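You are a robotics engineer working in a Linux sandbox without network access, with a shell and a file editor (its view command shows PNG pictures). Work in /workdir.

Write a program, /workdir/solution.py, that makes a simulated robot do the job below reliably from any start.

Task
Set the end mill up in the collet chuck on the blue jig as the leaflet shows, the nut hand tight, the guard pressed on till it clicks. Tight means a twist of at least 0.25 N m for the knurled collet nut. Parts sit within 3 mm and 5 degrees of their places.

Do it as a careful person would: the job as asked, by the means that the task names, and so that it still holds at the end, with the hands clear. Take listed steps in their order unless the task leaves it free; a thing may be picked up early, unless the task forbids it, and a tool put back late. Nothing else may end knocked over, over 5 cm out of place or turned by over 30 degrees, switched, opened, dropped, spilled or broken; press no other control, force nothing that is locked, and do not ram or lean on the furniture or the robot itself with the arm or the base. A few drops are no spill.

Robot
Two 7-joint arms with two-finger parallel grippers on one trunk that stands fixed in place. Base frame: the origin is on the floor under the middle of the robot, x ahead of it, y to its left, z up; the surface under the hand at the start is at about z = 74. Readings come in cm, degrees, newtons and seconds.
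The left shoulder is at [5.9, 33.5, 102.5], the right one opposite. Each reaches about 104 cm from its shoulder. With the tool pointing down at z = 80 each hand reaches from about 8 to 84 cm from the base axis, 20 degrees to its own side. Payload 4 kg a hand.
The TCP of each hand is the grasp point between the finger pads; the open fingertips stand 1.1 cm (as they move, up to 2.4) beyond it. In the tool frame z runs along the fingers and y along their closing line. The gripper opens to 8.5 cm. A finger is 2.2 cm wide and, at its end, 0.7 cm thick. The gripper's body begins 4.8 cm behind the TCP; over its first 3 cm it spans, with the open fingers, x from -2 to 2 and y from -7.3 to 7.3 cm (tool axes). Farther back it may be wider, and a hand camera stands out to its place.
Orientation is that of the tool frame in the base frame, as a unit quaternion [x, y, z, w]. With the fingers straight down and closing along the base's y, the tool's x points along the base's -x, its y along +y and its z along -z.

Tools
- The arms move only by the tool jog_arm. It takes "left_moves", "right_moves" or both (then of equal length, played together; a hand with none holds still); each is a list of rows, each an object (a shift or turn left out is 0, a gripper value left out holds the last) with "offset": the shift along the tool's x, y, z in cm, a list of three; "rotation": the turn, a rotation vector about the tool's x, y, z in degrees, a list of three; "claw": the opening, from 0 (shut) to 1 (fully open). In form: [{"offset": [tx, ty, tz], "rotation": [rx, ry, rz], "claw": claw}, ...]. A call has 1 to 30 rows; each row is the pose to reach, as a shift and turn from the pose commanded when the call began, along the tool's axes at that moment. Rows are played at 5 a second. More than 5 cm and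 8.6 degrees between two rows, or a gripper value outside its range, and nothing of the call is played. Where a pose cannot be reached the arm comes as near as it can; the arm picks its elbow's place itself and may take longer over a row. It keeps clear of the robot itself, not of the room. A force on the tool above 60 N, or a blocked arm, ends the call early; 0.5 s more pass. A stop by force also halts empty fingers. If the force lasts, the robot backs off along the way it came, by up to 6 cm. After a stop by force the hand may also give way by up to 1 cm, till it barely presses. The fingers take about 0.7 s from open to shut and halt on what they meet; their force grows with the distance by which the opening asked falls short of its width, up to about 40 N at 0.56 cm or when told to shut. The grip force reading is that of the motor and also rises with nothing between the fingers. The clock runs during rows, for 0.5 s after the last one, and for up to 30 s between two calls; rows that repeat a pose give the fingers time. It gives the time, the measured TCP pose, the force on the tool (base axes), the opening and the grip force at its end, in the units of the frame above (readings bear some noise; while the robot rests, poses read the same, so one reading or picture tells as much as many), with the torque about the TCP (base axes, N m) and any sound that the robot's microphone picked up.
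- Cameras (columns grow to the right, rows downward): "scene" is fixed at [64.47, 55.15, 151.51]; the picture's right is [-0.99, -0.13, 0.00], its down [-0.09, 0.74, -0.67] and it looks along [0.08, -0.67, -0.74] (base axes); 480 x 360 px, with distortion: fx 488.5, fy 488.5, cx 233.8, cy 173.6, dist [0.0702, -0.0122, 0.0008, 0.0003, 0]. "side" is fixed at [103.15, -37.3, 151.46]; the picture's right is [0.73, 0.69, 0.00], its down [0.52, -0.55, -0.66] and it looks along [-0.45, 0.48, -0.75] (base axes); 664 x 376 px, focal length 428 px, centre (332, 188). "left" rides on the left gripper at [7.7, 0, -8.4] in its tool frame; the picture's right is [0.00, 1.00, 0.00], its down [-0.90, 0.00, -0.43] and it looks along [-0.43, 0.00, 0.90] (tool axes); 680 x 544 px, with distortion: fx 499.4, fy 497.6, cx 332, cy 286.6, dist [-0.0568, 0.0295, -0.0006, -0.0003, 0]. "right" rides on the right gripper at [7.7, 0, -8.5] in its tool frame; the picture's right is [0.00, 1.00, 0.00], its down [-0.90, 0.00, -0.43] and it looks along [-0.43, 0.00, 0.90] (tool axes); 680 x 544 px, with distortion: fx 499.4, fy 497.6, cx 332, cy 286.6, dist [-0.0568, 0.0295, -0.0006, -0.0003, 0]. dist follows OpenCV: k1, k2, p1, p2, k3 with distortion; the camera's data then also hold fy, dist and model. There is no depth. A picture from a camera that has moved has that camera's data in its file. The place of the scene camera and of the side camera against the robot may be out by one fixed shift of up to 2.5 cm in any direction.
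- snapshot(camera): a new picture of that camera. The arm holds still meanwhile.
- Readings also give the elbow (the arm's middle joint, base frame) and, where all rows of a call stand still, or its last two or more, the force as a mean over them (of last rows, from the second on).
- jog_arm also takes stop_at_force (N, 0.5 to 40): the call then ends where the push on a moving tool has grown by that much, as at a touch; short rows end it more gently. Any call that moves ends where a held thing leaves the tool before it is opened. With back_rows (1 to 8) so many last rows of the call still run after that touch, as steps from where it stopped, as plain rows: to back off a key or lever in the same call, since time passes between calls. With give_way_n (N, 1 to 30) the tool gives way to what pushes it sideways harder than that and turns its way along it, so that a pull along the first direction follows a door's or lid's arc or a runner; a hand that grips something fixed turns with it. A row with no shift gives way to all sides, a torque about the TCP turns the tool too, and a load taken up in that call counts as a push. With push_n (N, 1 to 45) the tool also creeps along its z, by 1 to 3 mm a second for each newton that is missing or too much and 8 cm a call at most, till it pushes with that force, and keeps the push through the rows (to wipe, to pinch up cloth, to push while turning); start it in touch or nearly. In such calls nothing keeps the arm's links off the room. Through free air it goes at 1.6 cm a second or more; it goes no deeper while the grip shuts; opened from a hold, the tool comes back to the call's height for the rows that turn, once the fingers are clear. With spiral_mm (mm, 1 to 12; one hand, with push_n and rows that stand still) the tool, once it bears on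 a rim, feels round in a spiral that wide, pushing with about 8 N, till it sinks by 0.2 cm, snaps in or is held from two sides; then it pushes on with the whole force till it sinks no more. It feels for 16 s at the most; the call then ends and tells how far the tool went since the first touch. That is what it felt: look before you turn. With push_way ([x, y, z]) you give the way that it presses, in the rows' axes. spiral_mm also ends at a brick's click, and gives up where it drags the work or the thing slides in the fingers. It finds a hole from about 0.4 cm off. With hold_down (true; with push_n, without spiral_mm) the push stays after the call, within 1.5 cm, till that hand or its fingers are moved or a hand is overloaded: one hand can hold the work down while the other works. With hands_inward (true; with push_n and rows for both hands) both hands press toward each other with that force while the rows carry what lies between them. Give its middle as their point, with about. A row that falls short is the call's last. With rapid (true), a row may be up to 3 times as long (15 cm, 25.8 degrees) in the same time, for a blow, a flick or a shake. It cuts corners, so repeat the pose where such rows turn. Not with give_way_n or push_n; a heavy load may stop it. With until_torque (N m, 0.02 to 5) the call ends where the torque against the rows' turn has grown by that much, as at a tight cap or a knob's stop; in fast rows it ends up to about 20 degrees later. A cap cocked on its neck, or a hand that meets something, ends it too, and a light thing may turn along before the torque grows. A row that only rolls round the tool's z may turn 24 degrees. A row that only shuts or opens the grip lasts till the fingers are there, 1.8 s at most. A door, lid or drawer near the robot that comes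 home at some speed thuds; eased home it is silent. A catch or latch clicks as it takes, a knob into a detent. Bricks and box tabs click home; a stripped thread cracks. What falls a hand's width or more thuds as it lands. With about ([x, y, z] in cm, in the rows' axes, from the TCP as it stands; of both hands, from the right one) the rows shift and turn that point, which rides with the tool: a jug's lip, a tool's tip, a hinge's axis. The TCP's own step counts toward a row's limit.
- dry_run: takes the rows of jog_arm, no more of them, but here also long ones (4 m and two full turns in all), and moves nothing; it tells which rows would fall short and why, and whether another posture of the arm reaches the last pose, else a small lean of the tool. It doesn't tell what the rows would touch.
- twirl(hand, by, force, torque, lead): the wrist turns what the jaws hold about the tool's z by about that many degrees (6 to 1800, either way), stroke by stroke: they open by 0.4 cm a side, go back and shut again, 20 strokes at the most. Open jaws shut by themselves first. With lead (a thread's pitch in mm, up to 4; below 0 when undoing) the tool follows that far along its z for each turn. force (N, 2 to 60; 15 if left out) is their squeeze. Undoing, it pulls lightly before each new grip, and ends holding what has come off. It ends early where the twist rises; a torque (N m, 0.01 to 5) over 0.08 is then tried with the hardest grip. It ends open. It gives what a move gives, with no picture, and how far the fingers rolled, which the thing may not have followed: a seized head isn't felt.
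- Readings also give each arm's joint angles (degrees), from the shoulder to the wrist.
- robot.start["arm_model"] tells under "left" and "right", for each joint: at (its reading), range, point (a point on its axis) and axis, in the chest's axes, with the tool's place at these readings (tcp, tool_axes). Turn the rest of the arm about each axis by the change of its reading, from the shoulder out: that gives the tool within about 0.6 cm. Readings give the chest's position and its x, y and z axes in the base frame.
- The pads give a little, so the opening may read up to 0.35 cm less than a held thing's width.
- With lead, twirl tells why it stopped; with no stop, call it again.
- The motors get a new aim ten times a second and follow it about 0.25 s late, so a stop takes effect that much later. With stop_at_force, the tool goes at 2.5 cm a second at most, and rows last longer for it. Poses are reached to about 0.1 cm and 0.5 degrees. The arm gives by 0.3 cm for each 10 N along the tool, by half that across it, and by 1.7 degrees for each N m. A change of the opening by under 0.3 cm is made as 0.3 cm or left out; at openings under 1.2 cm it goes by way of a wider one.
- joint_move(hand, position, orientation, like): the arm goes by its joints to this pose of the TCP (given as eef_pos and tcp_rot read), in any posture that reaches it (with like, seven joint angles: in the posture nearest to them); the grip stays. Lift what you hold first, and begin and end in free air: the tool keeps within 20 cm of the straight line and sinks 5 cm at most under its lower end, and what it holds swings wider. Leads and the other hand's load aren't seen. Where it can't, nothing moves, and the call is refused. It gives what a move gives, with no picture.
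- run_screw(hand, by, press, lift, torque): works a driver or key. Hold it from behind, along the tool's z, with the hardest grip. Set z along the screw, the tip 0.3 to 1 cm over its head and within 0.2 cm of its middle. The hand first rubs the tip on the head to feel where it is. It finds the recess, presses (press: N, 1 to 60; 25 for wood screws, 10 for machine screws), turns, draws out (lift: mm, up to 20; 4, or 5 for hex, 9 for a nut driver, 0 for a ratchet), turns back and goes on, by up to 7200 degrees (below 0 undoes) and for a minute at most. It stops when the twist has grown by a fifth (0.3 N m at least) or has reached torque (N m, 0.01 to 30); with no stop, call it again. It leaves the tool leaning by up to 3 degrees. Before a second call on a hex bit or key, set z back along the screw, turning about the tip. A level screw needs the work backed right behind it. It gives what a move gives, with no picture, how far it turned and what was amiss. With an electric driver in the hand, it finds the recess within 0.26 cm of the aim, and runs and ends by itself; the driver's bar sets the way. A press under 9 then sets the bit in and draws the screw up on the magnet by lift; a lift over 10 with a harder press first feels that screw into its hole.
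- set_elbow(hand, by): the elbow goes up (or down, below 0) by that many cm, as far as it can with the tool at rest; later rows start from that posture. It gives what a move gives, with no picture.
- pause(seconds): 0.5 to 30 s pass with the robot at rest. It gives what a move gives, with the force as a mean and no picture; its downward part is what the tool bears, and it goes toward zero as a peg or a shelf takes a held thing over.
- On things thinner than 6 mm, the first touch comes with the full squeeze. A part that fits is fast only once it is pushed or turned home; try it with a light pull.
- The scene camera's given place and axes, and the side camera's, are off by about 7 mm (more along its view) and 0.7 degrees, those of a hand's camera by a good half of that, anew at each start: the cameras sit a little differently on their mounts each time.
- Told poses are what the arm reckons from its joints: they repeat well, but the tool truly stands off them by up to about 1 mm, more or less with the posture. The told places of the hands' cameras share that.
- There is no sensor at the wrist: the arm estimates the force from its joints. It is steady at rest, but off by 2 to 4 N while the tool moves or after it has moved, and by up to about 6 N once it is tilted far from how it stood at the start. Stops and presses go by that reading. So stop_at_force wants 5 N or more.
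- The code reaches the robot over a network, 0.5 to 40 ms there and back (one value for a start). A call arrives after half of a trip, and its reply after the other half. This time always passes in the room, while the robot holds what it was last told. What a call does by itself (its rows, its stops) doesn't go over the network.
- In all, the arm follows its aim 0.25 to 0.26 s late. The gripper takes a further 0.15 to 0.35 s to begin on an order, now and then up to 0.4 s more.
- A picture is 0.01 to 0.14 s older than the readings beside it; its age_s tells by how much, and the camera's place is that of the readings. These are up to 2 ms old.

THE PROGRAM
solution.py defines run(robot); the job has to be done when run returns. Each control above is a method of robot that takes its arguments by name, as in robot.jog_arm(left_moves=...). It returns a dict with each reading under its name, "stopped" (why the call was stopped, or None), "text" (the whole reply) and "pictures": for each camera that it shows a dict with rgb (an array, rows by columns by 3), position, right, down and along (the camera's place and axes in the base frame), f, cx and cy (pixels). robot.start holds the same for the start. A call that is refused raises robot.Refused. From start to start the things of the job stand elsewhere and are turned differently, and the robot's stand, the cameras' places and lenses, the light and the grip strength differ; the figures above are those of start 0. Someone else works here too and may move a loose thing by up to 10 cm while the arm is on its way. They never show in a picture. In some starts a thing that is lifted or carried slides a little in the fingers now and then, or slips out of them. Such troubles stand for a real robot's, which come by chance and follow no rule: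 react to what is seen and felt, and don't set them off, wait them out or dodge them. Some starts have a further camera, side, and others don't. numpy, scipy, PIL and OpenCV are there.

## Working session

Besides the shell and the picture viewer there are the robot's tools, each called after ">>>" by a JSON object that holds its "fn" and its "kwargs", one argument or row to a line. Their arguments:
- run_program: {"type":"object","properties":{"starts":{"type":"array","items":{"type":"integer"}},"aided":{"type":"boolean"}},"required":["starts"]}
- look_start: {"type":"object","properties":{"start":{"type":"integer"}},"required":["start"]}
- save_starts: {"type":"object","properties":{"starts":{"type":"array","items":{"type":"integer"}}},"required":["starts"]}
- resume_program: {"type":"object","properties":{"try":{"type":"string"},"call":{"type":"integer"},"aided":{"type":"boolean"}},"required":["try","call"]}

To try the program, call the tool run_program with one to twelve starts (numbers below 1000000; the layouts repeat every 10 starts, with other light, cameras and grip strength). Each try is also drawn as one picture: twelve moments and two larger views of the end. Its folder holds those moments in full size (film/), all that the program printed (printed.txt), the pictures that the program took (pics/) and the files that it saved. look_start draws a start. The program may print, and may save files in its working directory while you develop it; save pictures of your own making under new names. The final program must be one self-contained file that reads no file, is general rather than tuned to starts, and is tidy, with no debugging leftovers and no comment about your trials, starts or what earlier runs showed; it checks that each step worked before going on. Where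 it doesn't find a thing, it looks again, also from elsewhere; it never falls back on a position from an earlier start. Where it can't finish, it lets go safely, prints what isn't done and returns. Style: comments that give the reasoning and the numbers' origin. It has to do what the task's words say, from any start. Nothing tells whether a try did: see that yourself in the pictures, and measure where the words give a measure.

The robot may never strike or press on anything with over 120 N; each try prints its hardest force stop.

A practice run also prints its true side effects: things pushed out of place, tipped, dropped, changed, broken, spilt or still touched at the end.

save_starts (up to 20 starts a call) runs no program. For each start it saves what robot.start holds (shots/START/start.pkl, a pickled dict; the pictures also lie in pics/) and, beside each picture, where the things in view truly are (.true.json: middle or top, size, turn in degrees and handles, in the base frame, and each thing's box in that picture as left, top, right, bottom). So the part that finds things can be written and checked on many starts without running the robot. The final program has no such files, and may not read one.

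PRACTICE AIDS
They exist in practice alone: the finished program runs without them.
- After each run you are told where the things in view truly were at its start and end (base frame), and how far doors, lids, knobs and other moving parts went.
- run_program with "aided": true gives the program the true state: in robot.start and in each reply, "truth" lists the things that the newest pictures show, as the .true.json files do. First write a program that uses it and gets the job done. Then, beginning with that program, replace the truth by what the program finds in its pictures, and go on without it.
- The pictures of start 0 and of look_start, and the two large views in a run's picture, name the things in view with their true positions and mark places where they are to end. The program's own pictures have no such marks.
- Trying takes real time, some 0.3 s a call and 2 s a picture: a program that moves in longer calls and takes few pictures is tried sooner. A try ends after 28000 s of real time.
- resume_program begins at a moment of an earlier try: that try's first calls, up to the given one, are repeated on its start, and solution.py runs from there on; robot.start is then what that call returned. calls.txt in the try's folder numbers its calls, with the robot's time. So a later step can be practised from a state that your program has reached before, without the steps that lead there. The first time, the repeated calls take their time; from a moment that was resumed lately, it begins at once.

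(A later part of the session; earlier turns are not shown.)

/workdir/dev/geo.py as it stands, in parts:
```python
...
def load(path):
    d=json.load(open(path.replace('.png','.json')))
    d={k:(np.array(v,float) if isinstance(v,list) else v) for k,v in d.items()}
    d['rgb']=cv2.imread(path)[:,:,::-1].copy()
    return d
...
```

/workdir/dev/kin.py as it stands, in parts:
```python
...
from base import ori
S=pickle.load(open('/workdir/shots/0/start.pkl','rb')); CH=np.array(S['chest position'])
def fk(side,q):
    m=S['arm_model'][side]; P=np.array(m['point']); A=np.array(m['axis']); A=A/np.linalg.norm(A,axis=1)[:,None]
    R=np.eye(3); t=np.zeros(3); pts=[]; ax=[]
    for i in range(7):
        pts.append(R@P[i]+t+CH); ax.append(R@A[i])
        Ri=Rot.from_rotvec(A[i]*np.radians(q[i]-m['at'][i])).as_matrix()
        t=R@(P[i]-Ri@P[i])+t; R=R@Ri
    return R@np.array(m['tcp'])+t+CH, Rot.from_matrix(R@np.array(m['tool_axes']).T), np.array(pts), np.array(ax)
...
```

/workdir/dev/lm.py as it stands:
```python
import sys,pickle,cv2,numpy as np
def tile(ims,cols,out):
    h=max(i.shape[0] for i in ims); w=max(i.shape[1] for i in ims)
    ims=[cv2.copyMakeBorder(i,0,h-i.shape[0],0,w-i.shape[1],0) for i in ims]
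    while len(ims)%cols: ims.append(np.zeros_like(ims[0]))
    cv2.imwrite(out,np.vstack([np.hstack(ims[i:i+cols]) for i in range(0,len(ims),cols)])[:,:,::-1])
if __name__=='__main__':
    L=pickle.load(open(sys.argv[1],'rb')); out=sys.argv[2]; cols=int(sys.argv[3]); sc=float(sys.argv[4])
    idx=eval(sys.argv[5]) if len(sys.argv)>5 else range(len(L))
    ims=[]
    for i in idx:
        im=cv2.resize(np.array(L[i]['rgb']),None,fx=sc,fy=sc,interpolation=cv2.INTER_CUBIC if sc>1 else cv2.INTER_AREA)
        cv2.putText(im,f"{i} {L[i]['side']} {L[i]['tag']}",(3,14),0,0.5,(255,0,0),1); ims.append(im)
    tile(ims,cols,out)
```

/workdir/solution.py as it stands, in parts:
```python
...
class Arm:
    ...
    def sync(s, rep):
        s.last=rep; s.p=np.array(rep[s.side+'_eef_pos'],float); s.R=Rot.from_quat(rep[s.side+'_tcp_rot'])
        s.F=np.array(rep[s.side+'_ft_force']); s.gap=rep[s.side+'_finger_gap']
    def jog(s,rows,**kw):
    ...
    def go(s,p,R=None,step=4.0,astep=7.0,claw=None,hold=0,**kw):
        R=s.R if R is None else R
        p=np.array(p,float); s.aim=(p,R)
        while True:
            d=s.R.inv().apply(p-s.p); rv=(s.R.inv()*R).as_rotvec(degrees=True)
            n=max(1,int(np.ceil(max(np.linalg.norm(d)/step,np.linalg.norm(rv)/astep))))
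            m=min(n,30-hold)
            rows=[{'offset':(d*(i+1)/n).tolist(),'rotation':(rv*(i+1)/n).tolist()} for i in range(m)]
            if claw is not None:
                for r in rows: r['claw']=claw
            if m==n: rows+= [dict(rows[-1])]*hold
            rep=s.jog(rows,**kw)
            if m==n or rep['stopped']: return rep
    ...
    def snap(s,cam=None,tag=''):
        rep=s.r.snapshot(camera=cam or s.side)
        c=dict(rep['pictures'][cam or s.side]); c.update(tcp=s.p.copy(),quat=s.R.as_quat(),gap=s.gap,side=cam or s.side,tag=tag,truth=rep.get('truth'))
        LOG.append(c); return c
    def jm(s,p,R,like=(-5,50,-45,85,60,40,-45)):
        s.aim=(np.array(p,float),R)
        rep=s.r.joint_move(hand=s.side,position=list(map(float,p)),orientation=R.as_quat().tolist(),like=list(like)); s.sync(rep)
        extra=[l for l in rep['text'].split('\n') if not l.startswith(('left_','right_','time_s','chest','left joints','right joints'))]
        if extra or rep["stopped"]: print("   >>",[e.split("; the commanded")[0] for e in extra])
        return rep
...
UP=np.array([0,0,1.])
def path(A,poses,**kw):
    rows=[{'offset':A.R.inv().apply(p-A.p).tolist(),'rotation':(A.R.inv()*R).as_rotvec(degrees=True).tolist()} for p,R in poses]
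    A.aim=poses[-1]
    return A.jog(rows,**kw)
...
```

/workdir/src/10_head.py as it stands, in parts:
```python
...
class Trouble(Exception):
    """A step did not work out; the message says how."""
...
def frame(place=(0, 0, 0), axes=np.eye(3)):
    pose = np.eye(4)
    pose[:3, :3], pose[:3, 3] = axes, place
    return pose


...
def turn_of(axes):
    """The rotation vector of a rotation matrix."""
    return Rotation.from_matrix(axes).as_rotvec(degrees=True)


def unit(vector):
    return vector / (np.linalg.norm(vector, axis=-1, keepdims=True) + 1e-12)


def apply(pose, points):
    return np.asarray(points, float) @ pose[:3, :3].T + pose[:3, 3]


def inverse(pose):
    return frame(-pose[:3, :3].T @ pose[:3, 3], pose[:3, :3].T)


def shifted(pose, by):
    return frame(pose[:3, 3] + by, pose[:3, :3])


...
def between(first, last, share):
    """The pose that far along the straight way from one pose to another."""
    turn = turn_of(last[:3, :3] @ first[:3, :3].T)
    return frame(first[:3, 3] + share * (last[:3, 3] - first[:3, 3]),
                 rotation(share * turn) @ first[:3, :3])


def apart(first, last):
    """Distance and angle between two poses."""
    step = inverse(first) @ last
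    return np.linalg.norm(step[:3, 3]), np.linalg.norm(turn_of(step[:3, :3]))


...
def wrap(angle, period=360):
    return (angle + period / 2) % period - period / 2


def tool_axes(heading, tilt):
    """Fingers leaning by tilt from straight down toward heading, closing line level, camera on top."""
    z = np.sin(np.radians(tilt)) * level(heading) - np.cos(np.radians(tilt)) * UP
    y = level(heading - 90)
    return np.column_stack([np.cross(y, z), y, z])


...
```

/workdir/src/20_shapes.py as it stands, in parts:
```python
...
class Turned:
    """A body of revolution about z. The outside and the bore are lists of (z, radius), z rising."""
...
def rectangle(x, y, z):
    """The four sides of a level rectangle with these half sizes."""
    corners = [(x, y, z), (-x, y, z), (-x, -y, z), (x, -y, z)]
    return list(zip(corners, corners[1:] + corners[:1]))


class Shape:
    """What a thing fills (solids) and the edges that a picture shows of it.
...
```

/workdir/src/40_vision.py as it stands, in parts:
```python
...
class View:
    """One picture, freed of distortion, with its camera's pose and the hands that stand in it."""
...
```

```bash
cd /workdir && cat > src/30_things.py <<'E'

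# --------------------------------------------------------------------------- the things

JIG = Shape([Box((-4.5, -6, 0), (4.5, 6, 1.2)), Turned([(1.2, 3.2), (8.8, 3.2)], [(8.8, 1.6)]),
             Box((-0.7, 1.8, 8.8), (0.7, 3.1, 9.8)), Box((-0.7, -1.8, 8.8), (0.7, -3.1, 9.8))],
            rings=[(8.76, 3.2)] + [(1.575, 0.2, x, y) for x in (-3.2, 3.2) for y in (-4.8, 4.8)],
            flanks=[(1.5, 3.2, 8.6, 3.2)], lines=rectangle(4.476, 5.972, 1.08))


def finger_reach(gap):
    """How far the fingertips stand beyond the TCP: they ride on links 5.7 long."""
    return np.sqrt(5.73 ** 2 - (gap / 2 - 0.46) ** 2) - 3.2


def hand_shape(gap):
    tip, half = finger_reach(gap), gap / 2
    boxes = [Box((-3.8, -4.2, -7.8), (3.8, 4.2, -20)), Box((0, -2.5, -8.6), (9.5, 2.5, -12))]
    for side in (-1, 1):
        boxes += [Box((-1.1, side * half, tip), (1.1, side * (half + 0.9), tip - 3.8)),
                  Box((-1.4, side * (half + 0.3), tip - 3.8), (1.4, side * (half + 2.5), -4.8))]
    return Shape(boxes + [Box((-2, -7.3, -4.8), (2, 7.3, -7.8))])

E
cat > src/50_arm.py <<'E'

# --------------------------------------------------------------------------- the arms

CAMERA = np.array([7.7, 0, -8.45])      # a hand's camera in its tool frame, and the way it looks
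GAZE = unit(np.array([-0.43, 0, 0.90]))
OPEN = 8.5


def viewpoint(target, distance, heading, tilt):
    """The tool pose at which the hand's camera looks at target from that distance."""
    axes = tool_axes(heading, tilt)
    return frame(target - axes @ (CAMERA + distance * GAZE), axes)


class Arm:
    def __init__(self, rig, side):
        self.rig, self.side = rig, side
        self.outward = 1 if side == "left" else -1      # the sign of y on this arm's side
        self.mount = np.eye(4)                          # how the camera sits off its told place
        model = rig.reading["arm_model"][side]
        points = np.array(model["point"], float)
        self.shoulder = points[1] + rig.reading["chest position"]
        self.limits = np.array(model["range"], float)
        self.upper, self.fore, self.hand = np.linalg.norm(
            np.diff([points[1], points[3], points[5], model["tcp"]], axis=0), axis=1)

    def read(self, name):
        return np.array(self.rig.reading[f"{self.side}_{name}"], float)

    @property
    def pose(self):
        return frame(self.read("eef_pos"), Rotation.from_quat(self.read("tcp_rot")).as_matrix())

    @property
    def gap(self):
        return float(self.read("finger_gap"))

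    def posture(self, pose):
        """Joint angles that reach a tool pose, and how awkward they are (inf: out of reach).

        With all joints at zero the arm points straight up, the tool's x backward, and the axes are
        z y z y z y z; the arms' angles are mirror images. So shoulder and wrist are Euler angles,
        and the elbow is free on a circle about the line between them.
        """
        wrist = pose[:3, 3] - self.hand * pose[:3, 2] - self.shoulder
        span = np.linalg.norm(wrist)
        cosine = (span ** 2 - self.upper ** 2 - self.fore ** 2) / (2 * self.upper * self.fore)
        if abs(cosine) > 0.96:                          # all but stretched, or folded
            return None, np.inf
        bend, way = np.degrees(np.arccos(cosine)), wrist / span
        along = (span ** 2 + self.upper ** 2 - self.fore ** 2) / (2 * span)
        swivel = np.arange(-10, 100, 5.0)               # from elbow on top to elbow out at the side
        top = unit(UP - way[2] * way) * np.sqrt(self.upper ** 2 - along ** 2)
        elbows = along * way + Rotation.from_rotvec(np.outer(-self.outward * swivel, way), degrees=True).apply(top)
        z, y = unit(elbows), unit(np.cross(elbows, wrist))
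        upper = Rotation.from_matrix(np.stack([np.cross(y, z), y, z], -1))
        hand = (upper * Rotation.from_euler("y", bend, degrees=True)).inv() * Rotation.from_matrix(
            pose[:3, :3] * [-1, -1, 1])
        angles = np.c_[upper.as_euler("ZYZ", degrees=True), np.full(len(swivel), bend),
                       hand.as_euler("ZYZ", degrees=True)]
        flipped = angles * [1, 1, 1, 1, 1, -1, 1] + [0, 0, 0, 0, 180, 0, 180]
        angles = wrap(np.vstack([angles, flipped])) * [-self.outward, 1, self.outward, 1, self.outward, 1, self.outward]
        room = np.minimum(angles - self.limits[:, 0], self.limits[:, 1] - angles).min(1)
        sideways = np.tile(self.outward * (elbows[:, 1] + self.shoulder[1]), 2)
        cost = (((np.tile(swivel, 2) - 30) / 30) ** 2 + (angles[:, 4] / 120) ** 2
                + (np.maximum(35 - abs(angles[:, 5]), 0) / 12) ** 2     # a straight wrist jams
                + (np.maximum(30 - room, 0) / 12) ** 2)
        # A wall stands at the table's end, so the elbows stay as far in as they are at the start.
        cost[(room < 6) | (sideways > 44) | (sideways < 20)] = np.inf
        return angles[cost.argmin()], cost.min()

    def swing(self, pose):
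        """Goes by the joints to a pose in free air, which also puts the elbow where it belongs."""
        joints, cost = self.posture(pose)
        if not np.isfinite(cost):
            raise Trouble(f"the {self.side} arm cannot reach {np.round(pose[:3, 3])}")
        return self.rig.call("joint_move", hand=self.side, position=pose[:3, 3].tolist(), like=joints.tolist(),
                             orientation=Rotation.from_matrix(pose[:3, :3]).as_quat().tolist())

    def play(self, poses, gaps=None, **options):
        """One jog through absolute poses."""
        rows = []
        for pose, gap in zip(poses, gaps or itertools.repeat(None)):
            step = inverse(self.pose) @ pose
            rows.append({"offset": step[:3, 3].tolist(), "rotation": turn_of(step[:3, :3]).tolist()})
            if gap is not None:
                rows[-1]["claw"] = float(np.clip(gap / OPEN, 0, 1))
        return self.rig.call("jog_arm", **{f"{self.side}_moves": rows}, **options)

    def move(self, pose, step=3.0, gap=None, **options):
        """Goes straight to a pose in rows of step cm; gives the reply of the last call."""
        while True:
            distance, angle = apart(self.pose, pose)
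            count = int(max(distance / step, angle / 7)) + 1
            poses = [between(self.pose, pose, (row + 1) / count) for row in range(min(count, 30))]
            reply = self.play(poses, [gap] * len(poses), **options)
            if count <= 30 or reply["stopped"] or apart(self.pose, poses[-1])[0] > 1:
                return reply

    def open(self, gap):
        return self.rig.call("jog_arm", **{f"{self.side}_moves": [{"claw": float(np.clip(gap / OPEN, 0, 1))}] * 3})

    def look(self):
        picture = self.rig.robot.snapshot(camera=self.side)["pictures"][self.side]
        view = View(picture, [Body(hand_shape(arm.gap), arm.pose) for arm in self.rig.arms])
        view.pose = view.told @ self.mount
        return view


class Rig:
    """The robot with its latest readings."""

    def __init__(self, robot):
        self.robot, self.reading = robot, robot.start
        self.arms = self.left, self.right = Arm(self, "left"), Arm(self, "right")

    def call(self, name, **arguments):
        self.reading = getattr(self.robot, name)(**arguments)
        return self.reading

E
cat > dev/hook.py <<'E'

# ---- development hook (not part of the final program)
import pickle, traceback
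np.set_printoptions(suppress=True, precision=2, linewidth=200)
class Tap:
    def __init__(s, robot):
        s._r = robot; s.Refused = robot.Refused; s.start = robot.start; s.log = [('start', {}, robot.start)]; s.truth = {}
        s._t(robot.start)
    def _t(s, rep):
        T = rep.get('truth')
        if T:
            for t in (T['things'] if isinstance(T, dict) else T): s.truth[t['name'].split()[-1]] = t
    def __getattr__(s, name):
        def f(**kw):
            try: rep = getattr(s._r, name)(**kw)
            except s.Refused as e:
                s.log.append((name, kw, {'refused': str(e)})); print('   >> REFUSED', name, e); raise
            s.log.append((name, kw, rep)); s._t(rep)
            extra = [l.split('; the commanded')[0] for l in rep['text'].split('\n') if l and not l.startswith(('left_', 'right_', 'time_s', 'chest', 'left joints', 'right joints', 'stops so far'))]
            if extra and name != 'snapshot': print('   >>', len(s.log) - 1, extra)
            return rep
        return f
    def save(s):
        out = []
        for n, kw, rep in s.log:
            rep = dict(rep)
            if n == 'snapshot' or n == 'start':
                rep['pictures'] = {k: dict(v, rgb=cv2.imencode('.png', np.asarray(v['rgb']))[1]) for k, v in rep['pictures'].items()}
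            out.append((n, kw, rep))
        pickle.dump(out, open('log.pkl', 'wb'))
_run = run
def run(robot):
    global TAP
    TAP = Tap(robot)
    try: _run(TAP)
    finally: TAP.save()
E
cat > build.sh <<'E'
#!/bin/bash
# ./build.sh            final program;  ./build.sh dev [experiment.py]   with logging hook
cd /workdir
cat src/*.py > lib.py
if [ "$1" = dev ]; then cat lib.py $2 dev/hook.py > solution.py; else cp lib.py solution.py; fi
python3 -m py_compile solution.py && wc -l solution.py
E
chmod +x build.sh; echo "def run(r): pass" > /tmp/x.py; ./build.sh dev /tmp/x.py; python3 - <<'E'
import sys,pickle; sys.path[:0]=['/workdir','/workdir/dev']
from lib import *
import kin
np.set_printoptions(suppress=True,precision=1,linewidth=200)
class R: start=pickle.load(open('shots/0/start.pkl','rb'))
rig=Rig(R)
for a in rig.arms:
    print(a.posture(a.pose), a.read('joint angles'))
    for nm,P in [('jig',frame((72,0,90),tool_axes(-30*a.outward,30))),('j75',frame((72,0,90),tool_axes(-75*a.outward,30))),('j-15',frame((72,0,90),tool_axes(15*a.outward,30))),('obs',viewpoint(np.array([73,2,90]),24,-60*a.outward,75)),('obs90',viewpoint(np.array([73,2,90]),24,-60*a.outward,90)),('blk',frame((72,28*a.outward,79),tool_axes(-10*a.outward,30))),('blk',frame((60,20*a.outward,76),tool_axes(-20*a.outward,30))),('hi',frame((58,22*a.outward,102),tool_axes(-10*a.outward,30))),('hor',frame((72,0,91),tool_axes(-60*a.outward,90))),('hor',frame((72,0,91),tool_axes(-30*a.outward,90)))]:
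        q,c=a.posture(P)
        if q is None: print(nm,'none'); continue
        p,Rr,pts,_=kin.fk(a.side,q); print(a.side,nm,q,round(c,2),p-P[:3,3],round(np.degrees((Rr*Rotation.from_matrix(P[:3,:3]).inv()).magnitude()),1),pts[3])
E
```

```text
528 solution.py
(array([-19.7,  29. , -57.1,  81.9,  24.3,  82.1, 142.7]), np.float64(0.04096864830653541)) [ -8.1  24.2 -34.5  81.5  13.7  78.5 153.2]
left jig [ 10.5  50.3 -32.2  70.4  37.8  37.7 -20.8] 0.13 [-0.4 -0.4  0.5] 0.0 [ 37.7  27.8 129.6]
left j75 [  4.2  59.  -34.7  51.6   5.7  56.3  53.6] 0.0 [-0.3 -0.4  0.6] 0.0 [ 41.9  31.  124.4]
left j-15 [ 22.5  57.2 -35.5  56.3  61.   65.4 -78.3] 0.26 [-0.3 -0.3  0.6] 0.0 [ 38.8  20.2 125.6]
left obs [-19.1  48.6 -20.2 103.3  82.  -52.1 -27.2] 0.72 [-0.2 -0.7  0.3] 0.0 [ 35.5  43.8 130.5]
left obs90 [-15.9  61.7 -11.1 103.   73.5 -75.8 -12.1] 0.82 [-0.  -0.7  0.2] 0.0 [ 41.4  43.7 122.6]
left blk [-15.9  52.6 -32.1  93.4  70.7  20.2 -52.3] 1.9 [-0.4 -0.6  0.5] 0.0 [ 37.8  42.7 128.3]
left blk [-14.8  52.  -39.4 115.2 -62.3 -24.9  82.3] 0.97 [-0.4 -0.5  0.7] 0.0 [ 37.7  42.  128.7]
left hi [-32.2  23.  -62.6 103.8  42.6  41.5 -39.9] 0.15 [-1.1 -0.6  0.4] 0.0 [ 19.   42.2 141.4]
left hor [-11.   70.6 -31.1  90.5  67.5 -54.6  -6.6] 0.32 [-0.2 -0.5  0.6] 0.0 [ 44.7  41.2 116.8]
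left hor [  3.4  68.  -31.4 106.7  12.4 -75.   26.3] 0.01 [-0.2 -0.4  0.6] 0.0 [ 44.9  31.3 118.5]
(array([-22.2,  29.3, -57.8,  85.8,  24.9,  78.6, 142.7]), np.float64(0.043083596636793176)) [-24.8  33.5 -64.4  84.9  30.2  80.5 139.1]
right jig [ 10.4  50.4 -32.2  70.2  37.6  37.8 -20.5] 0.13 [-0.2  0.3  0.5] 0.0 [ 37.8 -27.8 129.6]
right j75 [  4.2  59.2 -34.6  51.2   5.7  56.6  53.7] 0.0 [-0.2  0.4  0.6] 0.0 [ 41.9 -31.  124.3]
right j-15 [ 20.6  58.6 -41.   56.   65.7  67.7 -79.4] 0.33 [-0.2  0.1  0.7] 0.0 [ 39.7 -21.1 124.8]
right obs [-18.3  49.8 -26.6 103.5  77.9 -45.8 -23.5] 0.53 [-0.2  0.6  0.4] 0.0 [ 36.2 -43.6 129.8]
right obs90 [-14.6  62.4 -16.6 103.5  70.2 -70.9  -8.8] 0.59 [0.  0.6 0.3] 0.0 [ 41.9 -42.9 122.2]
right blk [-15.9  52.7 -32.   93.1  70.2  20.2 -51.7] 1.89 [-0.2  0.5  0.5] 0.0 [ 37.8 -42.7 128.3]
right blk [-14.8  52.1 -39.3 115.  -62.6 -24.8  82.8] 1.0 [-0.3  0.4  0.7] 0.0 [ 37.7 -42.1 128.7]
right hi [-32.   23.1 -62.2 103.6  42.5  41.5 -39.7] 0.15 [-1.   0.6  0.4] 0.0 [ 19.1 -42.2 141.4]
right hor [-11.   70.7 -31.1  90.2  67.7 -54.5  -6.9] 0.32 [-0.   0.5  0.6] 0.0 [ 44.8 -41.2 116.7]
right hor [  3.3  68.1 -31.4 106.5  12.6 -74.8  26.3] 0.01 [-0.   0.4  0.6] 0.0 [ 44.9 -31.4 118.5]
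```

```bash
cd /workdir && cat > dev/x1.py <<'E'
def tag(t): print('PIC', len(TAP.log), t)
def gp(top, depth, dia, h, t=25):
    A = tool_axes(h, t); return frame(np.array(top, float) - depth * UP - A @ [-0.5, 0, finger_reach(dia)], A)
def show(a, t): print(t, a.side, TAP.log[-1][2].get('time_s'), a.pose[:3, 3], 'F', a.read('ft_force'), a.gap, a.read('joint angles').astype(int), a.read('elbow'))
def sw(a, P):
    try: a.swing(P); return True
    except Exception as e: print('no', e); return False
def run(robot):
    rig = Rig(robot); L, R = rig.arms; J = np.array([73, 2, 74.])
    home = {a: viewpoint(np.array([68, 17 * a.outward, 74.]), 40, -10 * a.outward, 28) for a in rig.arms}
    for a in rig.arms:
        a.move(shifted(a.pose, (106 - a.pose[2, 3]) * UP + [0, 22 * a.outward - a.pose[1, 3], 0])); show(a, 'up')
    for a in rig.arms:
        sw(a, home[a]); show(a, 'home'); tag('survey'); a.look()
    for a in rig.arms:
        for d, h, t in [(26, 30, 26), (28, -10, 40), (28, 70, 35), (34, 60, 75), (30, 20, 60)]:
            sw(a, viewpoint(J + 8 * UP + (6 * UP if t > 70 else 0), d - 4, -h * a.outward, t)); show(a, 'cal'); tag('cal'); a.look()
        sw(a, home[a])
    # hand outline
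    sw(R, viewpoint(np.array([62, 12, 104.]), 36, 75, 100)); show(R, 'obs')
    for h in (-15, 30, 75):
        sw(L, frame((62, 12, 96), tool_axes(h, 0))); show(L, 'shown')
        for g in ((8.5, 3, 1) if h != 30 else (3,)):
            L.open(g); tag(f'hand {h} {g}'); R.look()
    L.open(8.5); sw(R, home[R]); sw(L, home[L])
    for a, o, name, top, depth, dia, ztop in [(L, R, 'holder', 88, 2.4, 3, 88), (R, L, 'collet', 79.2, 1.3, 2, 89.4), (R, L, 'mill', 83.3, 3.5, 1, 94.3), (R, L, 'nut', 76.6, 2.0, 4.2, 89.9), (R, L, 'guard', 79, 1.8, 1.8, 94.4)]:
        a.look(); T = TAP.truth[name]; h = -20 * a.outward
        if name == 'nut': h = 5
        G = gp(np.r_[T['centre'][:2], top], depth, dia, h)
        sw(a, shifted(G, 14 * UP)); a.open(8.5); tag('far ' + name); a.look()
        a.move(shifted(G, 6 * UP), gap=dia + 2); tag('near ' + name); a.look()
        a.move(G, stop_at_force=8); tag('at ' + name); a.look(); a.open(0); show(a, 'grip'); tag('grip ' + name); a.look()
        a.move(shifted(G, 17 * UP)); show(a, 'lift')
        S = np.array([62, 2, 100.])
        a.move(gp(S, depth, dia, -15 * a.outward)); tag('own ' + name); a.look()
        for hh, tt in ((75, 100), (45, 100)):
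            if sw(o, viewpoint(S - UP * {'holder': 6, 'mill': 5}.get(name, 2), 22 if name == 'holder' else 19, -hh * o.outward, tt)): tag('side ' + name); o.look()
        print('   T', TAP.truth[name])
        sw(o, viewpoint(J + 17 * UP, 22, -60 * o.outward, 78)); show(o, 'obs'); tag('empty'); o.look()
        hp = -30 * a.outward if name != 'holder' else h + wrap(90 - T['yaw'], 180)
        P = gp(J + (ztop - 74) * UP, depth, dia, hp)
        hover = {'holder': 8.5, 'collet': 3.6, 'mill': 5, 'nut': 8, 'guard': 4.5}[name]
        a.move(shifted(P, (hover + 3) * UP)); a.move(shifted(P, hover * UP)); tag('hover ' + name); a.look(); o.look(); print('   T', TAP.truth[name])
        a.move(P, step=0.4, stop_at_force=14 if name in ('guard', 'holder') else 7); show(a, 'seat'); tag('seat ' + name); a.look(); o.look()
        a.open(dia + 1.8); a.move(shifted(a.pose, 9 * UP), gap=None); a.open(8.5); tag('done ' + name); a.look(); o.look(); print('   T', TAP.truth[name])
        sw(o, home[o]); sw(a, home[a])
E
./build.sh dev dev/x1.py
```

```text
573 solution.py
```

>>> {"fn": "run_program", "kwargs": {
  "starts": [4],
  "aided": true
}}

```text
start 4: the program ran to its end; ended at 313 s after 204 calls; force stops 0; side effects: none; picture: runs/015_start4/film.png
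truly, at the start (base frame, cm): taper holder middle [71.7, 22.3, 81.8], turned -89.0 degrees; collet middle [70.7, -13.5, 77.3], turned -98.0 degrees; long end mill middle [69.9, -19.4, 78.8], turned -98.0 degrees; knurled collet nut middle [62.1, -22.7, 75.3], turned -81.0 degrees; tip guard middle [69.1, -25.4, 77.2], turned -98.0 degrees; holder stand middle [71.7, 22.3, 78.4], turned -124.0 degrees; collet block middle [69.9, -19.4, 75.3], turned -98.0 degrees
truly, at the end (base frame, cm): taper holder middle [73.0, 2.0, 81.8], turned -90.0 degrees; collet middle [70.8, -13.5, 77.3], turned -98.0 degrees; long end mill middle [60.7, 5.6, 74.5], turned -161.0 degrees; knurled collet nut middle [73.0, 2.0, 88.5], turned -52.0 degrees; tip guard middle [73.2, 2.0, 91.6], turned -84.0 degrees; holder stand middle [71.6, 22.6, 78.4], turned -124.0 degrees; collet block middle [69.9, -19.4, 75.3], turned -98.0 degrees; leaflet middle [93.2, -4.5, 87.3], turned -96.0 degrees
right 244.3 [ 61.66 -22.8   76.93] F [1.5 0.8 0. ] 4.15 [  2  44 -12 108  80  10 -83] [ 35.5  -32.01 132.39]
PIC 152 grip nut
lift right 246.1 [ 61.64 -22.67  93.83] F [-1.7 -0.5 -2.4] 4.15 [-17  32 -44  99  46  38 -45] [ 27.31 -40.3  138.  ]
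PIC 155 own nut
   >> REFUSED joint_move it found no way there; nothing moved
no it found no way there; nothing moved
   >> REFUSED joint_move it found no way there; nothing moved
no it found no way there; nothing moved
   T {'name': 'knurled collet nut', 'centre': [61.9, 1.8, 98.5], 'size': [4.2, 4.2, 2.6], 'yaw': -67.0, 'tilt': 1, 'foot_top_z': [97.1, 99.8]}
obs left 254.4 [67.64 11.37 95.08] F [-6.1  0.6  2.2] 8.53 [-19  52 -20 101  80 -54 -23] [ 37.29  44.4  128.22]
PIC 159 empty
PIC 162 hover nut
   T {'name': 'knurled collet nut', 'centre': [73.0, 1.8, 96.7], 'size': [4.2, 4.2, 2.6], 'yaw': -52.0, 'tilt': 1, 'foot_top_z': [95.4, 98.1]}
   >> 164 ['stopped in row 21 (right hand): the force on the tool changed by as much as was asked']
seat right 261.5 [72.56  1.8  90.22] F [1.9 0.4 1.4] 4.15 [  8  58 -47  58  49  53 -23] [ 41.31 -28.2  124.81]
PIC 165 seat nut
PIC 170 done nut
   T {'name': 'knurled collet nut', 'centre': [73.0, 2.0, 88.5], 'size': [4.2, 4.2, 2.6], 'yaw': -52.0, 'tilt': 0, 'foot_top_z': [87.2, 89.8]}
PIC 177 far guard
PIC 179 near guard
PIC 181 at guard
grip right 283.4 [ 68.49 -25.65  79.68] F [-0.1 -0.7  1.7] 1.8 [-11  48 -24  93  34  19 -11] [ 36.81 -40.01 130.3 ]
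PIC 183 grip guard
lift right 285.2 [ 68.53 -25.61  96.66] F [0.3 0.  0. ] 1.8 [-18  37 -38  82  25  43  -3] [ 29.6  -41.79 136.2 ]
PIC 186 own guard
   >> REFUSED joint_move it found no way there; nothing moved
no it found no way there; nothing moved
   >> REFUSED joint_move it found no way there; nothing moved
no it found no way there; nothing moved
   T {'name': 'tip guard', 'centre': [62.0, 2.0, 98.4], 'size': [1.8, 1.8, 3.6], 'yaw': -100.0, 'tilt': 2, 'foot_top_z': [96.6, 100.3]}
obs left 293.8 [67.65 11.37 95.11] F [-6.3 -0.3  2.1] 8.53 [-18  52 -19 102  79 -55 -23] [ 37.3   44.11 128.32]
PIC 190 empty
PIC 193 hover guard
   T {'name': 'tip guard', 'centre': [73.1, 1.9, 97.2], 'size': [1.8, 1.8, 3.6], 'yaw': -86.0, 'tilt': 2, 'foot_top_z': [95.3, 99.0]}
seat right 299.1 [72.57  1.71 95.12] F [0.6 1.4 1.7] 1.8 [ 13  52 -33  54  31  55 -12] [ 38.3 -25.7 128.5]
PIC 196 seat guard
PIC 201 done guard
   T {'name': 'tip guard', 'centre': [73.2, 2.0, 91.6], 'size': [1.8, 1.8, 3.6], 'yaw': -84.0, 'tilt': 0, 'foot_top_z': [89.8, 93.4]}
```

```bash
cd /workdir && cat runs/015_start4/printed.txt | cut -c1-220 | head -130
```

```text
up left 1.4 [ 53.22  22.02 106.06] F [-0.2 -0.1 -0.3] 8.53 [ -5  27 -30  72  13  83 156] [ 24.8  35.4 140. ]
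up right 2.9 [ 52.28 -21.98 106.03] F [0.9 0.  1.9] 8.53 [-21  37 -68  73  34  90 138] [ 28.99 -43.09 136.29]
home left 13.1 [ 63.52  17.8  102.93] F [-0.9  2.5  0.3] 8.53 [-14  29 -47  87  37  48 -33] [ 25.3   38.59 139.4 ]
PIC 4 survey
home right 22.6 [ 63.49 -17.78 102.91] F [ 0.  -0.7  1.1] 8.53 [-13  29 -47  88  38  48 -34] [ 25.3 -38.5 139.5]
PIC 6 survey
cal left 24.6 [70.01  3.65 93.01] F [-1.4  1.1  1.7] 8.53 [  7  46 -32  71  31  43 -14] [ 36.08  29.9  131.7 ]
PIC 8 cal
cal left 29.4 [66.63  0.87 93.83] F [-2.3  2.  -0.2] 8.53 [ 22  46 -34  79  73  57 -94] [ 34.    22.1  131.99]
PIC 10 cal
cal left 37.9 [71.12  7.1  94.32] F [-1.3  0.8  2.8] 8.53 [ -7  52 -38  64   0  50  56] [ 38.59  38.19 128.52]
PIC 12 cal
cal left 46.6 [64.72 16.43 97.87] F [-5.4 -2.2  3. ] 8.53 [-17  43  -8 106  84 -62 -30] [ 33.6   42.41 132.79]
PIC 14 cal
cal left 53.3 [62.45  5.8  92.52] F [-3.6  0.9  0.8] 8.53 [  1  43 -41 121 -32 -49  40] [ 34.59  33.2  133.39]
PIC 16 cal
cal right 60.9 [70.09  0.27 93.05] F [-1.  -1.6  1.7] 8.53 [ 12  48 -31  66  31  46 -16] [ 36.69 -27.01 130.71]
PIC 19 cal
cal right 65.7 [66.67  3.06 93.85] F [-0.5 -0.8  1.1] 8.53 [ 22  51 -43  73  78  65 -95] [ 36.49 -21.   128.8 ]
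PIC 21 cal
cal right 73.9 [71.14 -3.11 94.36] F [-1.  -0.3 -1.1] 8.53 [ -3  53 -37  62   2  49  53] [ 39.29 -35.69 128.09]
PIC 23 cal
cal right 79.8 [ 64.68 -12.45  97.86] F [ 0.1  0.9 -0.5] 8.53 [-21  45 -21 107  82 -52 -26] [ 33.58 -44.57 132.1 ]
PIC 25 cal
cal right 86.6 [62.45 -1.84 92.52] F [0.3 1.2 0.1] 8.53 [  7  44 -40 117 -38 -49  43] [ 35.01 -30.19 132.9 ]
PIC 27 cal
   >> REFUSED joint_move it found no way there; nothing moved
no it found no way there; nothing moved
obs right None [ 63.52 -17.82 102.9 ] F [ 0.9 -0.3 -0.7] 8.53 [-13  29 -46  87  37  48 -33] [ 25.3  -38.48 139.5 ]
shown left 94.7 [62.05 11.97 95.97] F [-0.1  0.6  0.1] 8.53 [  4  49 -40  56  29  83 -22] [ 37.51  31.3  130.41]
PIC 32 hand -15 8.5
PIC 34 hand -15 3
PIC 36 hand -15 1
shown left 102.4 [62.01 11.96 95.96] F [ 0.9 -0.5 -0.2] 1.0 [  5  48 -36  56  26  82 -65] [ 37.    30.7  130.79]
PIC 39 hand 30 3
shown left 106.8 [62.   11.99 96.01] F [ 1.   0.9 -0.6] 3.0 [   6   47  -34   56   25   81 -110] [ 36.81  30.41 131.11]
PIC 42 hand 75 8.5
PIC 44 hand 75 3
PIC 46 hand 75 1
PIC 53 far holder
PIC 55 near holder
PIC 57 at holder
grip left 128.7 [71.13 22.52 88.04] F [-2.2 -0.3  1.5] 2.95 [-12  46 -34  83  34  34 -12] [ 35.21  40.3  131.91]
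PIC 59 grip holder
lift left 130.6 [ 71.14  22.56 104.95] F [-1.   0.3 -4.8] 2.95 [-14  37 -42  66  26  59  -4] [ 30.39  40.11 135.99]
PIC 62 own holder
   >> REFUSED joint_move it found no way there; nothing moved
no it found no way there; nothing moved
   >> REFUSED joint_move it found no way there; nothing moved
no it found no way there; nothing moved
   T {'name': 'taper holder', 'centre': [62.2, 2.0, 93.9], 'size': [4.3, 4.6, 12.3], 'yaw': -83.0, 'tilt': 1, 'foot_top_z': [87.7, 100.1]}
obs right 138.5 [67.63 -7.35 95.09] F [-1.1  0.2 -0.6] 8.53 [-17  53 -25 102  75 -49 -19] [ 38.   -43.7  127.59]
PIC 66 empty
PIC 69 hover holder
   T {'name': 'taper holder', 'centre': [73.2, 2.1, 90.6], 'size': [4.3, 4.6, 12.3], 'yaw': -89.0, 'tilt': 1, 'foot_top_z': [84.4, 96.8]}
seat left 146.0 [72.37  2.13 88.03] F [-3.   2.6  1.3] 2.95 [ 11  53 -31  65  39  45 -28] [ 39.1   26.92 127.8 ]
PIC 72 seat holder
PIC 77 done holder
   T {'name': 'taper holder', 'centre': [73.0, 2.0, 81.8], 'size': [4.3, 4.6, 12.3], 'yaw': -90.0, 'tilt': 0, 'foot_top_z': [75.7, 88.0]}
PIC 84 far collet
PIC 86 near collet
   >> 87 ['stopped in row 3 (right hand): the force on the tool changed by as much as was asked']
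PIC 88 at collet
grip right 169.5 [ 70.18 -13.67  81.87] F [-0.2 -0.2  3. ] 0.0 [  1  50 -24  84  38  27 -25] [ 38.1  -32.59 129.59]
PIC 90 grip collet
   >> 91 ['stopped in row 3 (right hand): the held thing left the tool']
lift right 170.6 [ 70.18 -13.71  86.9 ] F [ 0.3 -0.4 -0.3] 0.0 [  0  46 -28  82  34  33 -21] [ 36.31 -33.61 131.71]
PIC 93 own collet
   >> REFUSED joint_move it found no way there; nothing moved
no it found no way there; nothing moved
   >> REFUSED joint_move it found no way there; nothing moved
no it found no way there; nothing moved
   T {'name': 'collet', 'centre': [70.8, -13.5, 77.3], 'size': [2.0, 2.0, 3.8], 'yaw': -97.0, 'tilt': 0, 'foot_top_z': [75.4, 79.2]}
obs left 179.3 [67.66 11.32 95.12] F [-5.7 -2.5  2.8] 8.53 [-19  52 -20 101  79 -54 -23] [ 37.31  44.41 128.09]
PIC 97 empty
PIC 100 hover collet
   T {'name': 'collet', 'centre': [70.8, -13.5, 77.3], 'size': [2.0, 2.0, 3.8], 'yaw': -97.0, 'tilt': 0, 'foot_top_z': [75.4, 79.2]}
seat right 183.9 [72.43  1.68 90.58] F [-0.2 -0.2  1.1] 0.0 [ 14  53 -30  59  32  48 -14] [ 38.79 -25.08 127.59]
PIC 103 seat collet
PIC 108 done collet
   T {'name': 'collet', 'centre': [70.8, -13.5, 77.3], 'size': [2.0, 2.0, 3.8], 'yaw': -97.0, 'tilt': 0, 'foot_top_z': [75.4, 79.2]}
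PIC 115 far mill
PIC 117 near mill
PIC 119 at mill
grip right 206.4 [ 69.34 -19.6   82.36] F [ 1.9 -0.6  2.8] 1.0 [ -5  47 -25  89  35  23 -18] [ 36.71 -36.39 130.99]
PIC 121 grip mill
lift right 208.2 [ 69.25 -19.59  99.33] F [ 0.1  0.3 -0.1] 1.0 [-10  36 -37  77  26  48  -9] [ 30.4 -38.4 136.3]
   >> 123 ['heard: thud', 'stopped in row 8 (right hand): the held thing left the tool']
PIC 124 own mill
   >> REFUSED joint_move it found no way there; nothing moved
no it found no way there; nothing moved
   >> REFUSED joint_move it found no way there; nothing moved
no it found no way there; nothing moved
   T {'name': 'long end mill', 'centre': [60.6, 5.9, 75.3], 'size': [1.0, 1.0, 8.9], 'yaw': -168.0, 'tilt': 95, 'foot_top_z': [74.2, 76.3]}
obs left 216.4 [67.62 11.4  95.06] F [-4.2 -0.2  1.6] 8.53 [-18  52 -19 102  79 -54 -23] [ 37.3   44.09 128.3 ]
PIC 128 empty
PIC 131 hover mill
   T {'name': 'long end mill', 'centre': [60.7, 5.6, 74.5], 'size': [1.0, 1.0, 8.9], 'yaw': -161.0, 'tilt': 90, 'foot_top_z': [73.8, 75.2]}
seat right 222.0 [72.46  1.68 93.31] F [0.6 0.3 2.3] 0.0 [ 13  53 -33  56  32  52 -14] [ 38.6  -25.71 128.1 ]
PIC 134 seat mill
PIC 139 done mill
   T {'name': 'long end mill', 'centre': [60.7, 5.6, 74.5], 'size': [1.0, 1.0, 8.9], 'yaw': -161.0, 'tilt': 90, 'foot_top_z': [73.8, 75.2]}
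PIC 146 far nut
PIC 148 near nut
PIC 150 at nut
grip right 244.3 [ 61.66 -22.8   76.93] F [1.5 0.8 0. ] 4.15 [  2  44 -12 108  80  10 -83] [ 35.5  -32.01 132.39]
PIC 152 grip nut
lift right 246.1 [ 61.64 -22.67  93.83] F [-1.7 -0.5 -2.4] 4.15 [-17  32 -44  99  46  38 -45] [ 27.31 -40.3  138.  ]
PIC 155 own nut
   >> REFUSED joint_move it found no way there; nothing moved
no it found no way there; nothing moved
   >> REFUSED joint_move it found no way there; nothing moved
no it found no way there; nothing moved
   T {'name': 'knurled collet nut', 'centre': [61.9, 1.8, 98.5], 'size': [4.2, 4.2, 2.6], 'yaw': -67.0, 'tilt': 1, 'foot_top_z': [97.1, 99.8]}
obs left 254.4 [67.64 11.37 95.08] F [-6.1  0.6  2.2] 8.53 [-19  52 -20 101  80 -54 -23] [ 37.29  44.4  128.22]
PIC 159 empty
PIC 162 hover nut
   T {'name': 'knurled collet nut', 'centre': [73.0, 1.8, 96.7], 'size': [4.2, 4.2, 2.6], 'yaw': -52.0, 'tilt': 1, 'foot_top_z': [95.4, 98.1]}
   >> 164 ['stopped in row 21 (right hand): the force on the tool changed by as much as was asked']
seat right 261.5 [72.56  1.8  90.22] F [1.9 0.4 1.4] 4.15 [  8  58 -47  58  49  53 -23] [ 41.31 -28.2  124.81]
PIC 165 seat nut
PIC 170 done nut
   T {'name': 'knurled collet nut', 'centre': [73.0, 2.0, 88.5], 'size': [4.2, 4.2, 2.6], 'yaw': -52.0, 'tilt': 0, 'foot_top_z': [87.2, 89.8]}
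PIC 177 far guard
PIC 179 near guard
PIC 181 at guard
grip right 283.4 [ 68.49 -25.65  79.68] F [-0.1 -0.7  1.7] 1.8 [-11  48 -24  93  34  19 -11] [ 36.81 -40.01 130.3 ]
PIC 183 grip guard
lift right 285.2 [ 68.53 -25.61  96.66] F [0.3 0.  0. ] 1.8 [-18  37 -38  82  25  43  -3] [ 29.6  -41.79 136.2 ]
PIC 186 own guard
```

```bash
cd /workdir && cat > dev/rl.py <<'E'
"""replay-log helpers"""
import sys,pickle,glob; sys.path[:0]=['/workdir','/workdir/dev']
import numpy as np, cv2
from lm import tile
np.set_printoptions(suppress=True,precision=2,linewidth=200)
def path(n): return glob.glob(f'/workdir/runs/{int(n):03d}_*')[0] if str(n).isdigit() else n
def loadlog(n):
    L=pickle.load(open(path(n)+'/log.pkl','rb'))
    for name,kw,rep in L:
        for v in rep.get('pictures',{}).values():
            if v['rgb'].ndim<3: v['rgb']=cv2.imdecode(v['rgb'],1)
    return L
def pic(L,i): return next(iter(L[i][2]['pictures'].values()))
def reading(L,i):
    while 'left_eef_pos' not in L[i][2]: i-=1
    return L[i][2]
def truth(L,i): return {t['name'].split()[-1]:t for t in L[i][2].get('truth',[])}
if __name__=='__main__':
    L=loadlog(sys.argv[1]); idx=eval(sys.argv[4]) if len(sys.argv)>4 else range(len(L)); sc=float(sys.argv[3]); ims=[]
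    for i in idx:
        if i>=len(L) or L[i][0]!='snapshot': continue
        im=cv2.resize(pic(L,i)['rgb'],None,fx=sc,fy=sc,interpolation=cv2.INTER_CUBIC if sc>1 else cv2.INTER_AREA)
        cv2.putText(im,f"{i} {L[i][1]['camera']}",(3,14),0,0.5,(255,0,0),1); ims.append(im)
    tile(ims,int(sys.argv[2]),'/tmp/a.png')
E
python3 dev/rl.py 15 5 0.55 '[4,6,8,10,12,14,16,19,21,23,25,27,53,55,57,59,66,69,70,78,84,86,88,90,97]'
```

```text
(no output)
```

View /tmp/a.png

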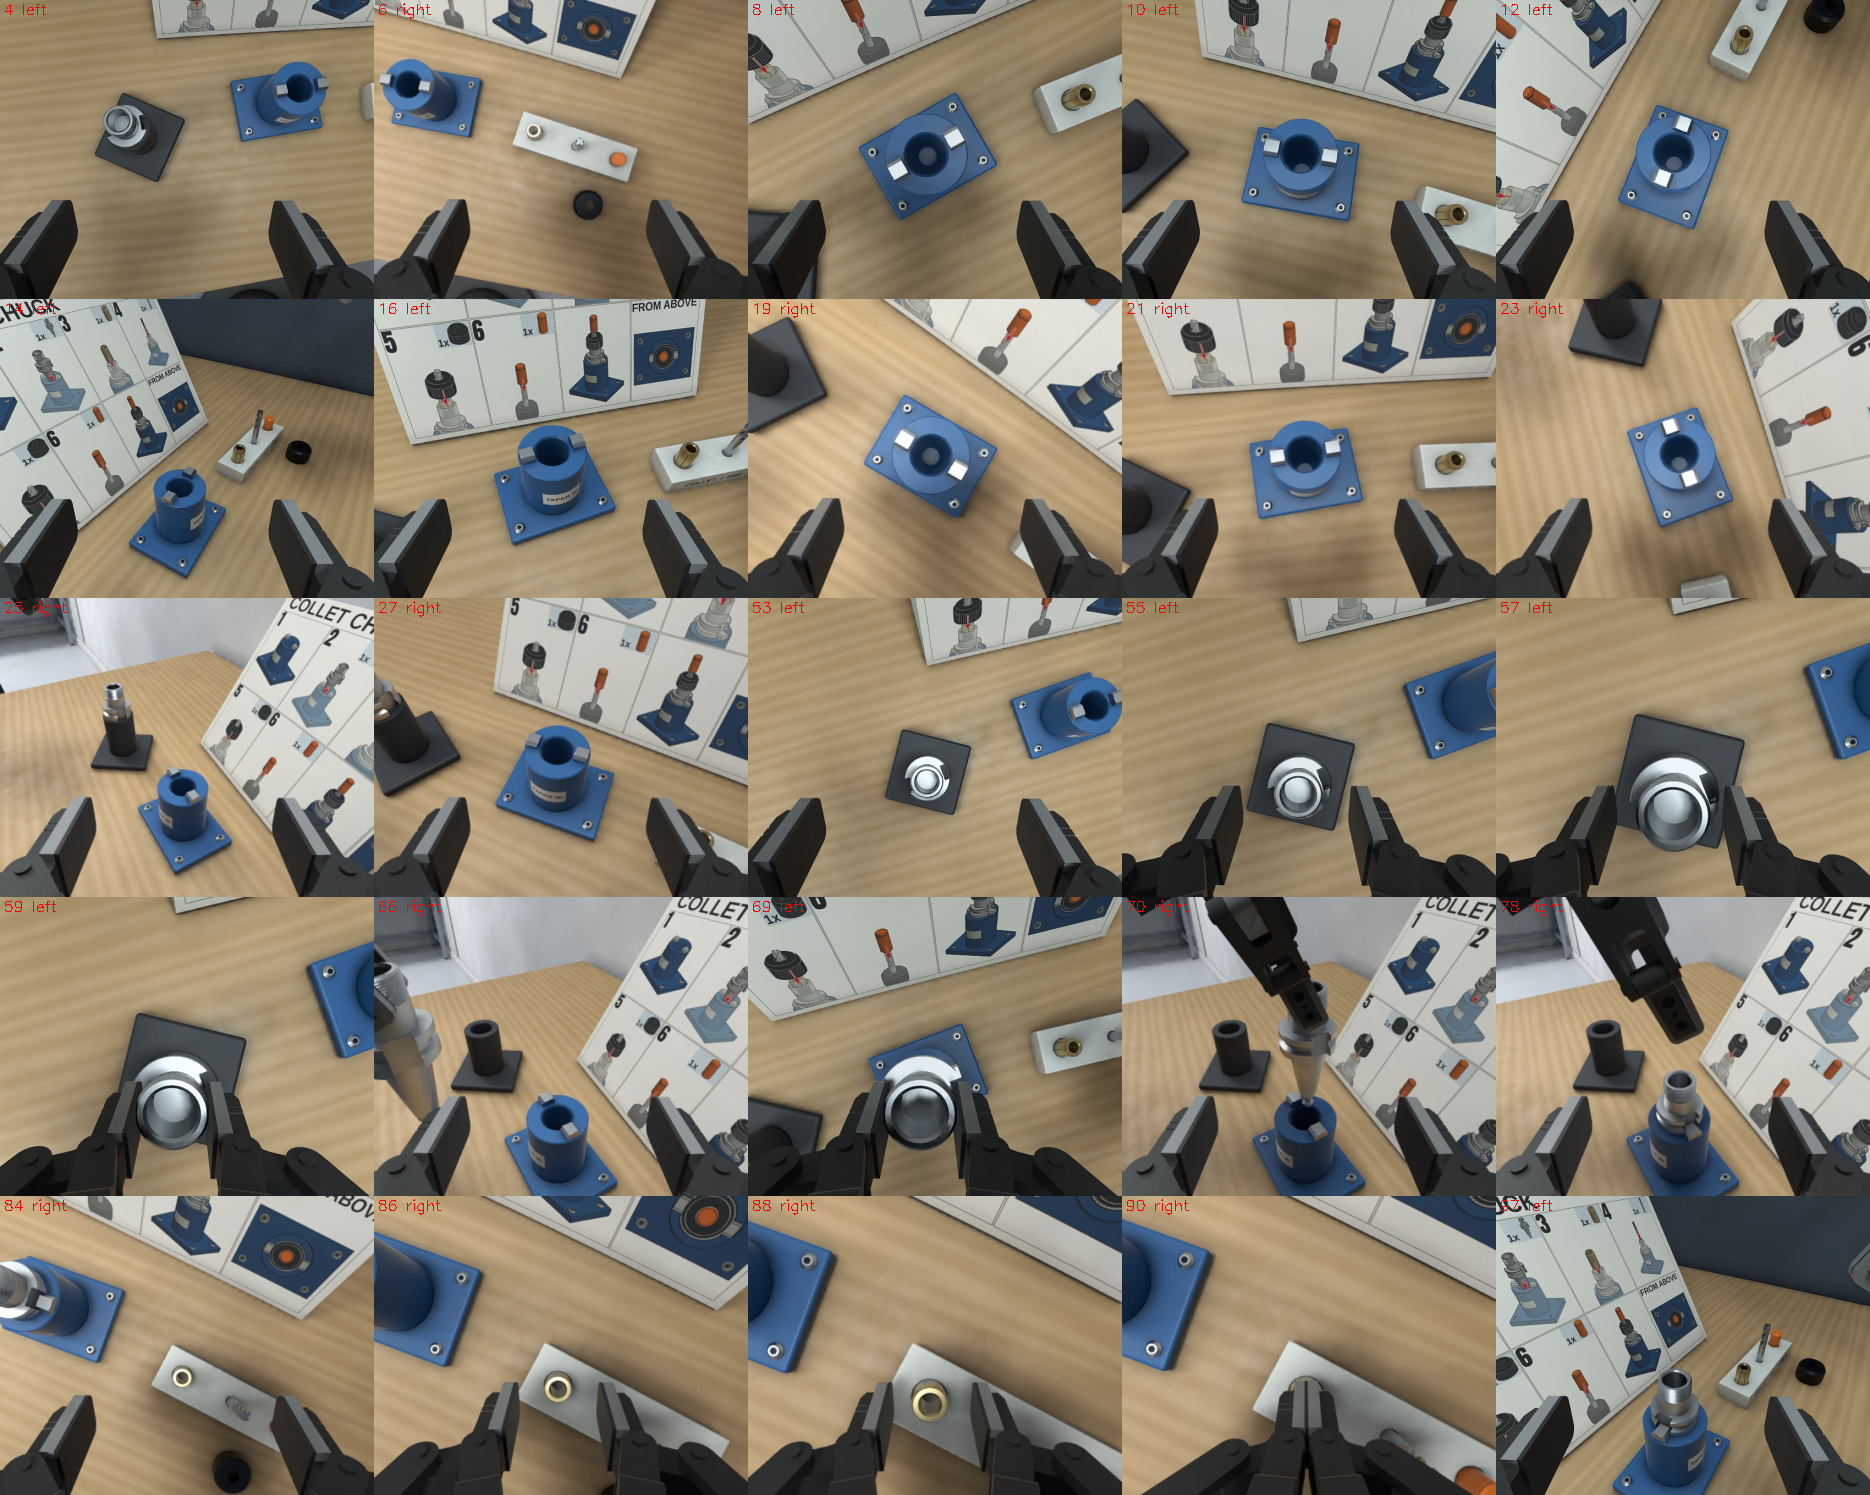

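```bash
cd /workdir && python3 dev/rl.py 15 4 0.7 '[32,34,36,39,42,44,46,101,132,163,166,194]'
```

```text
(no output)
```

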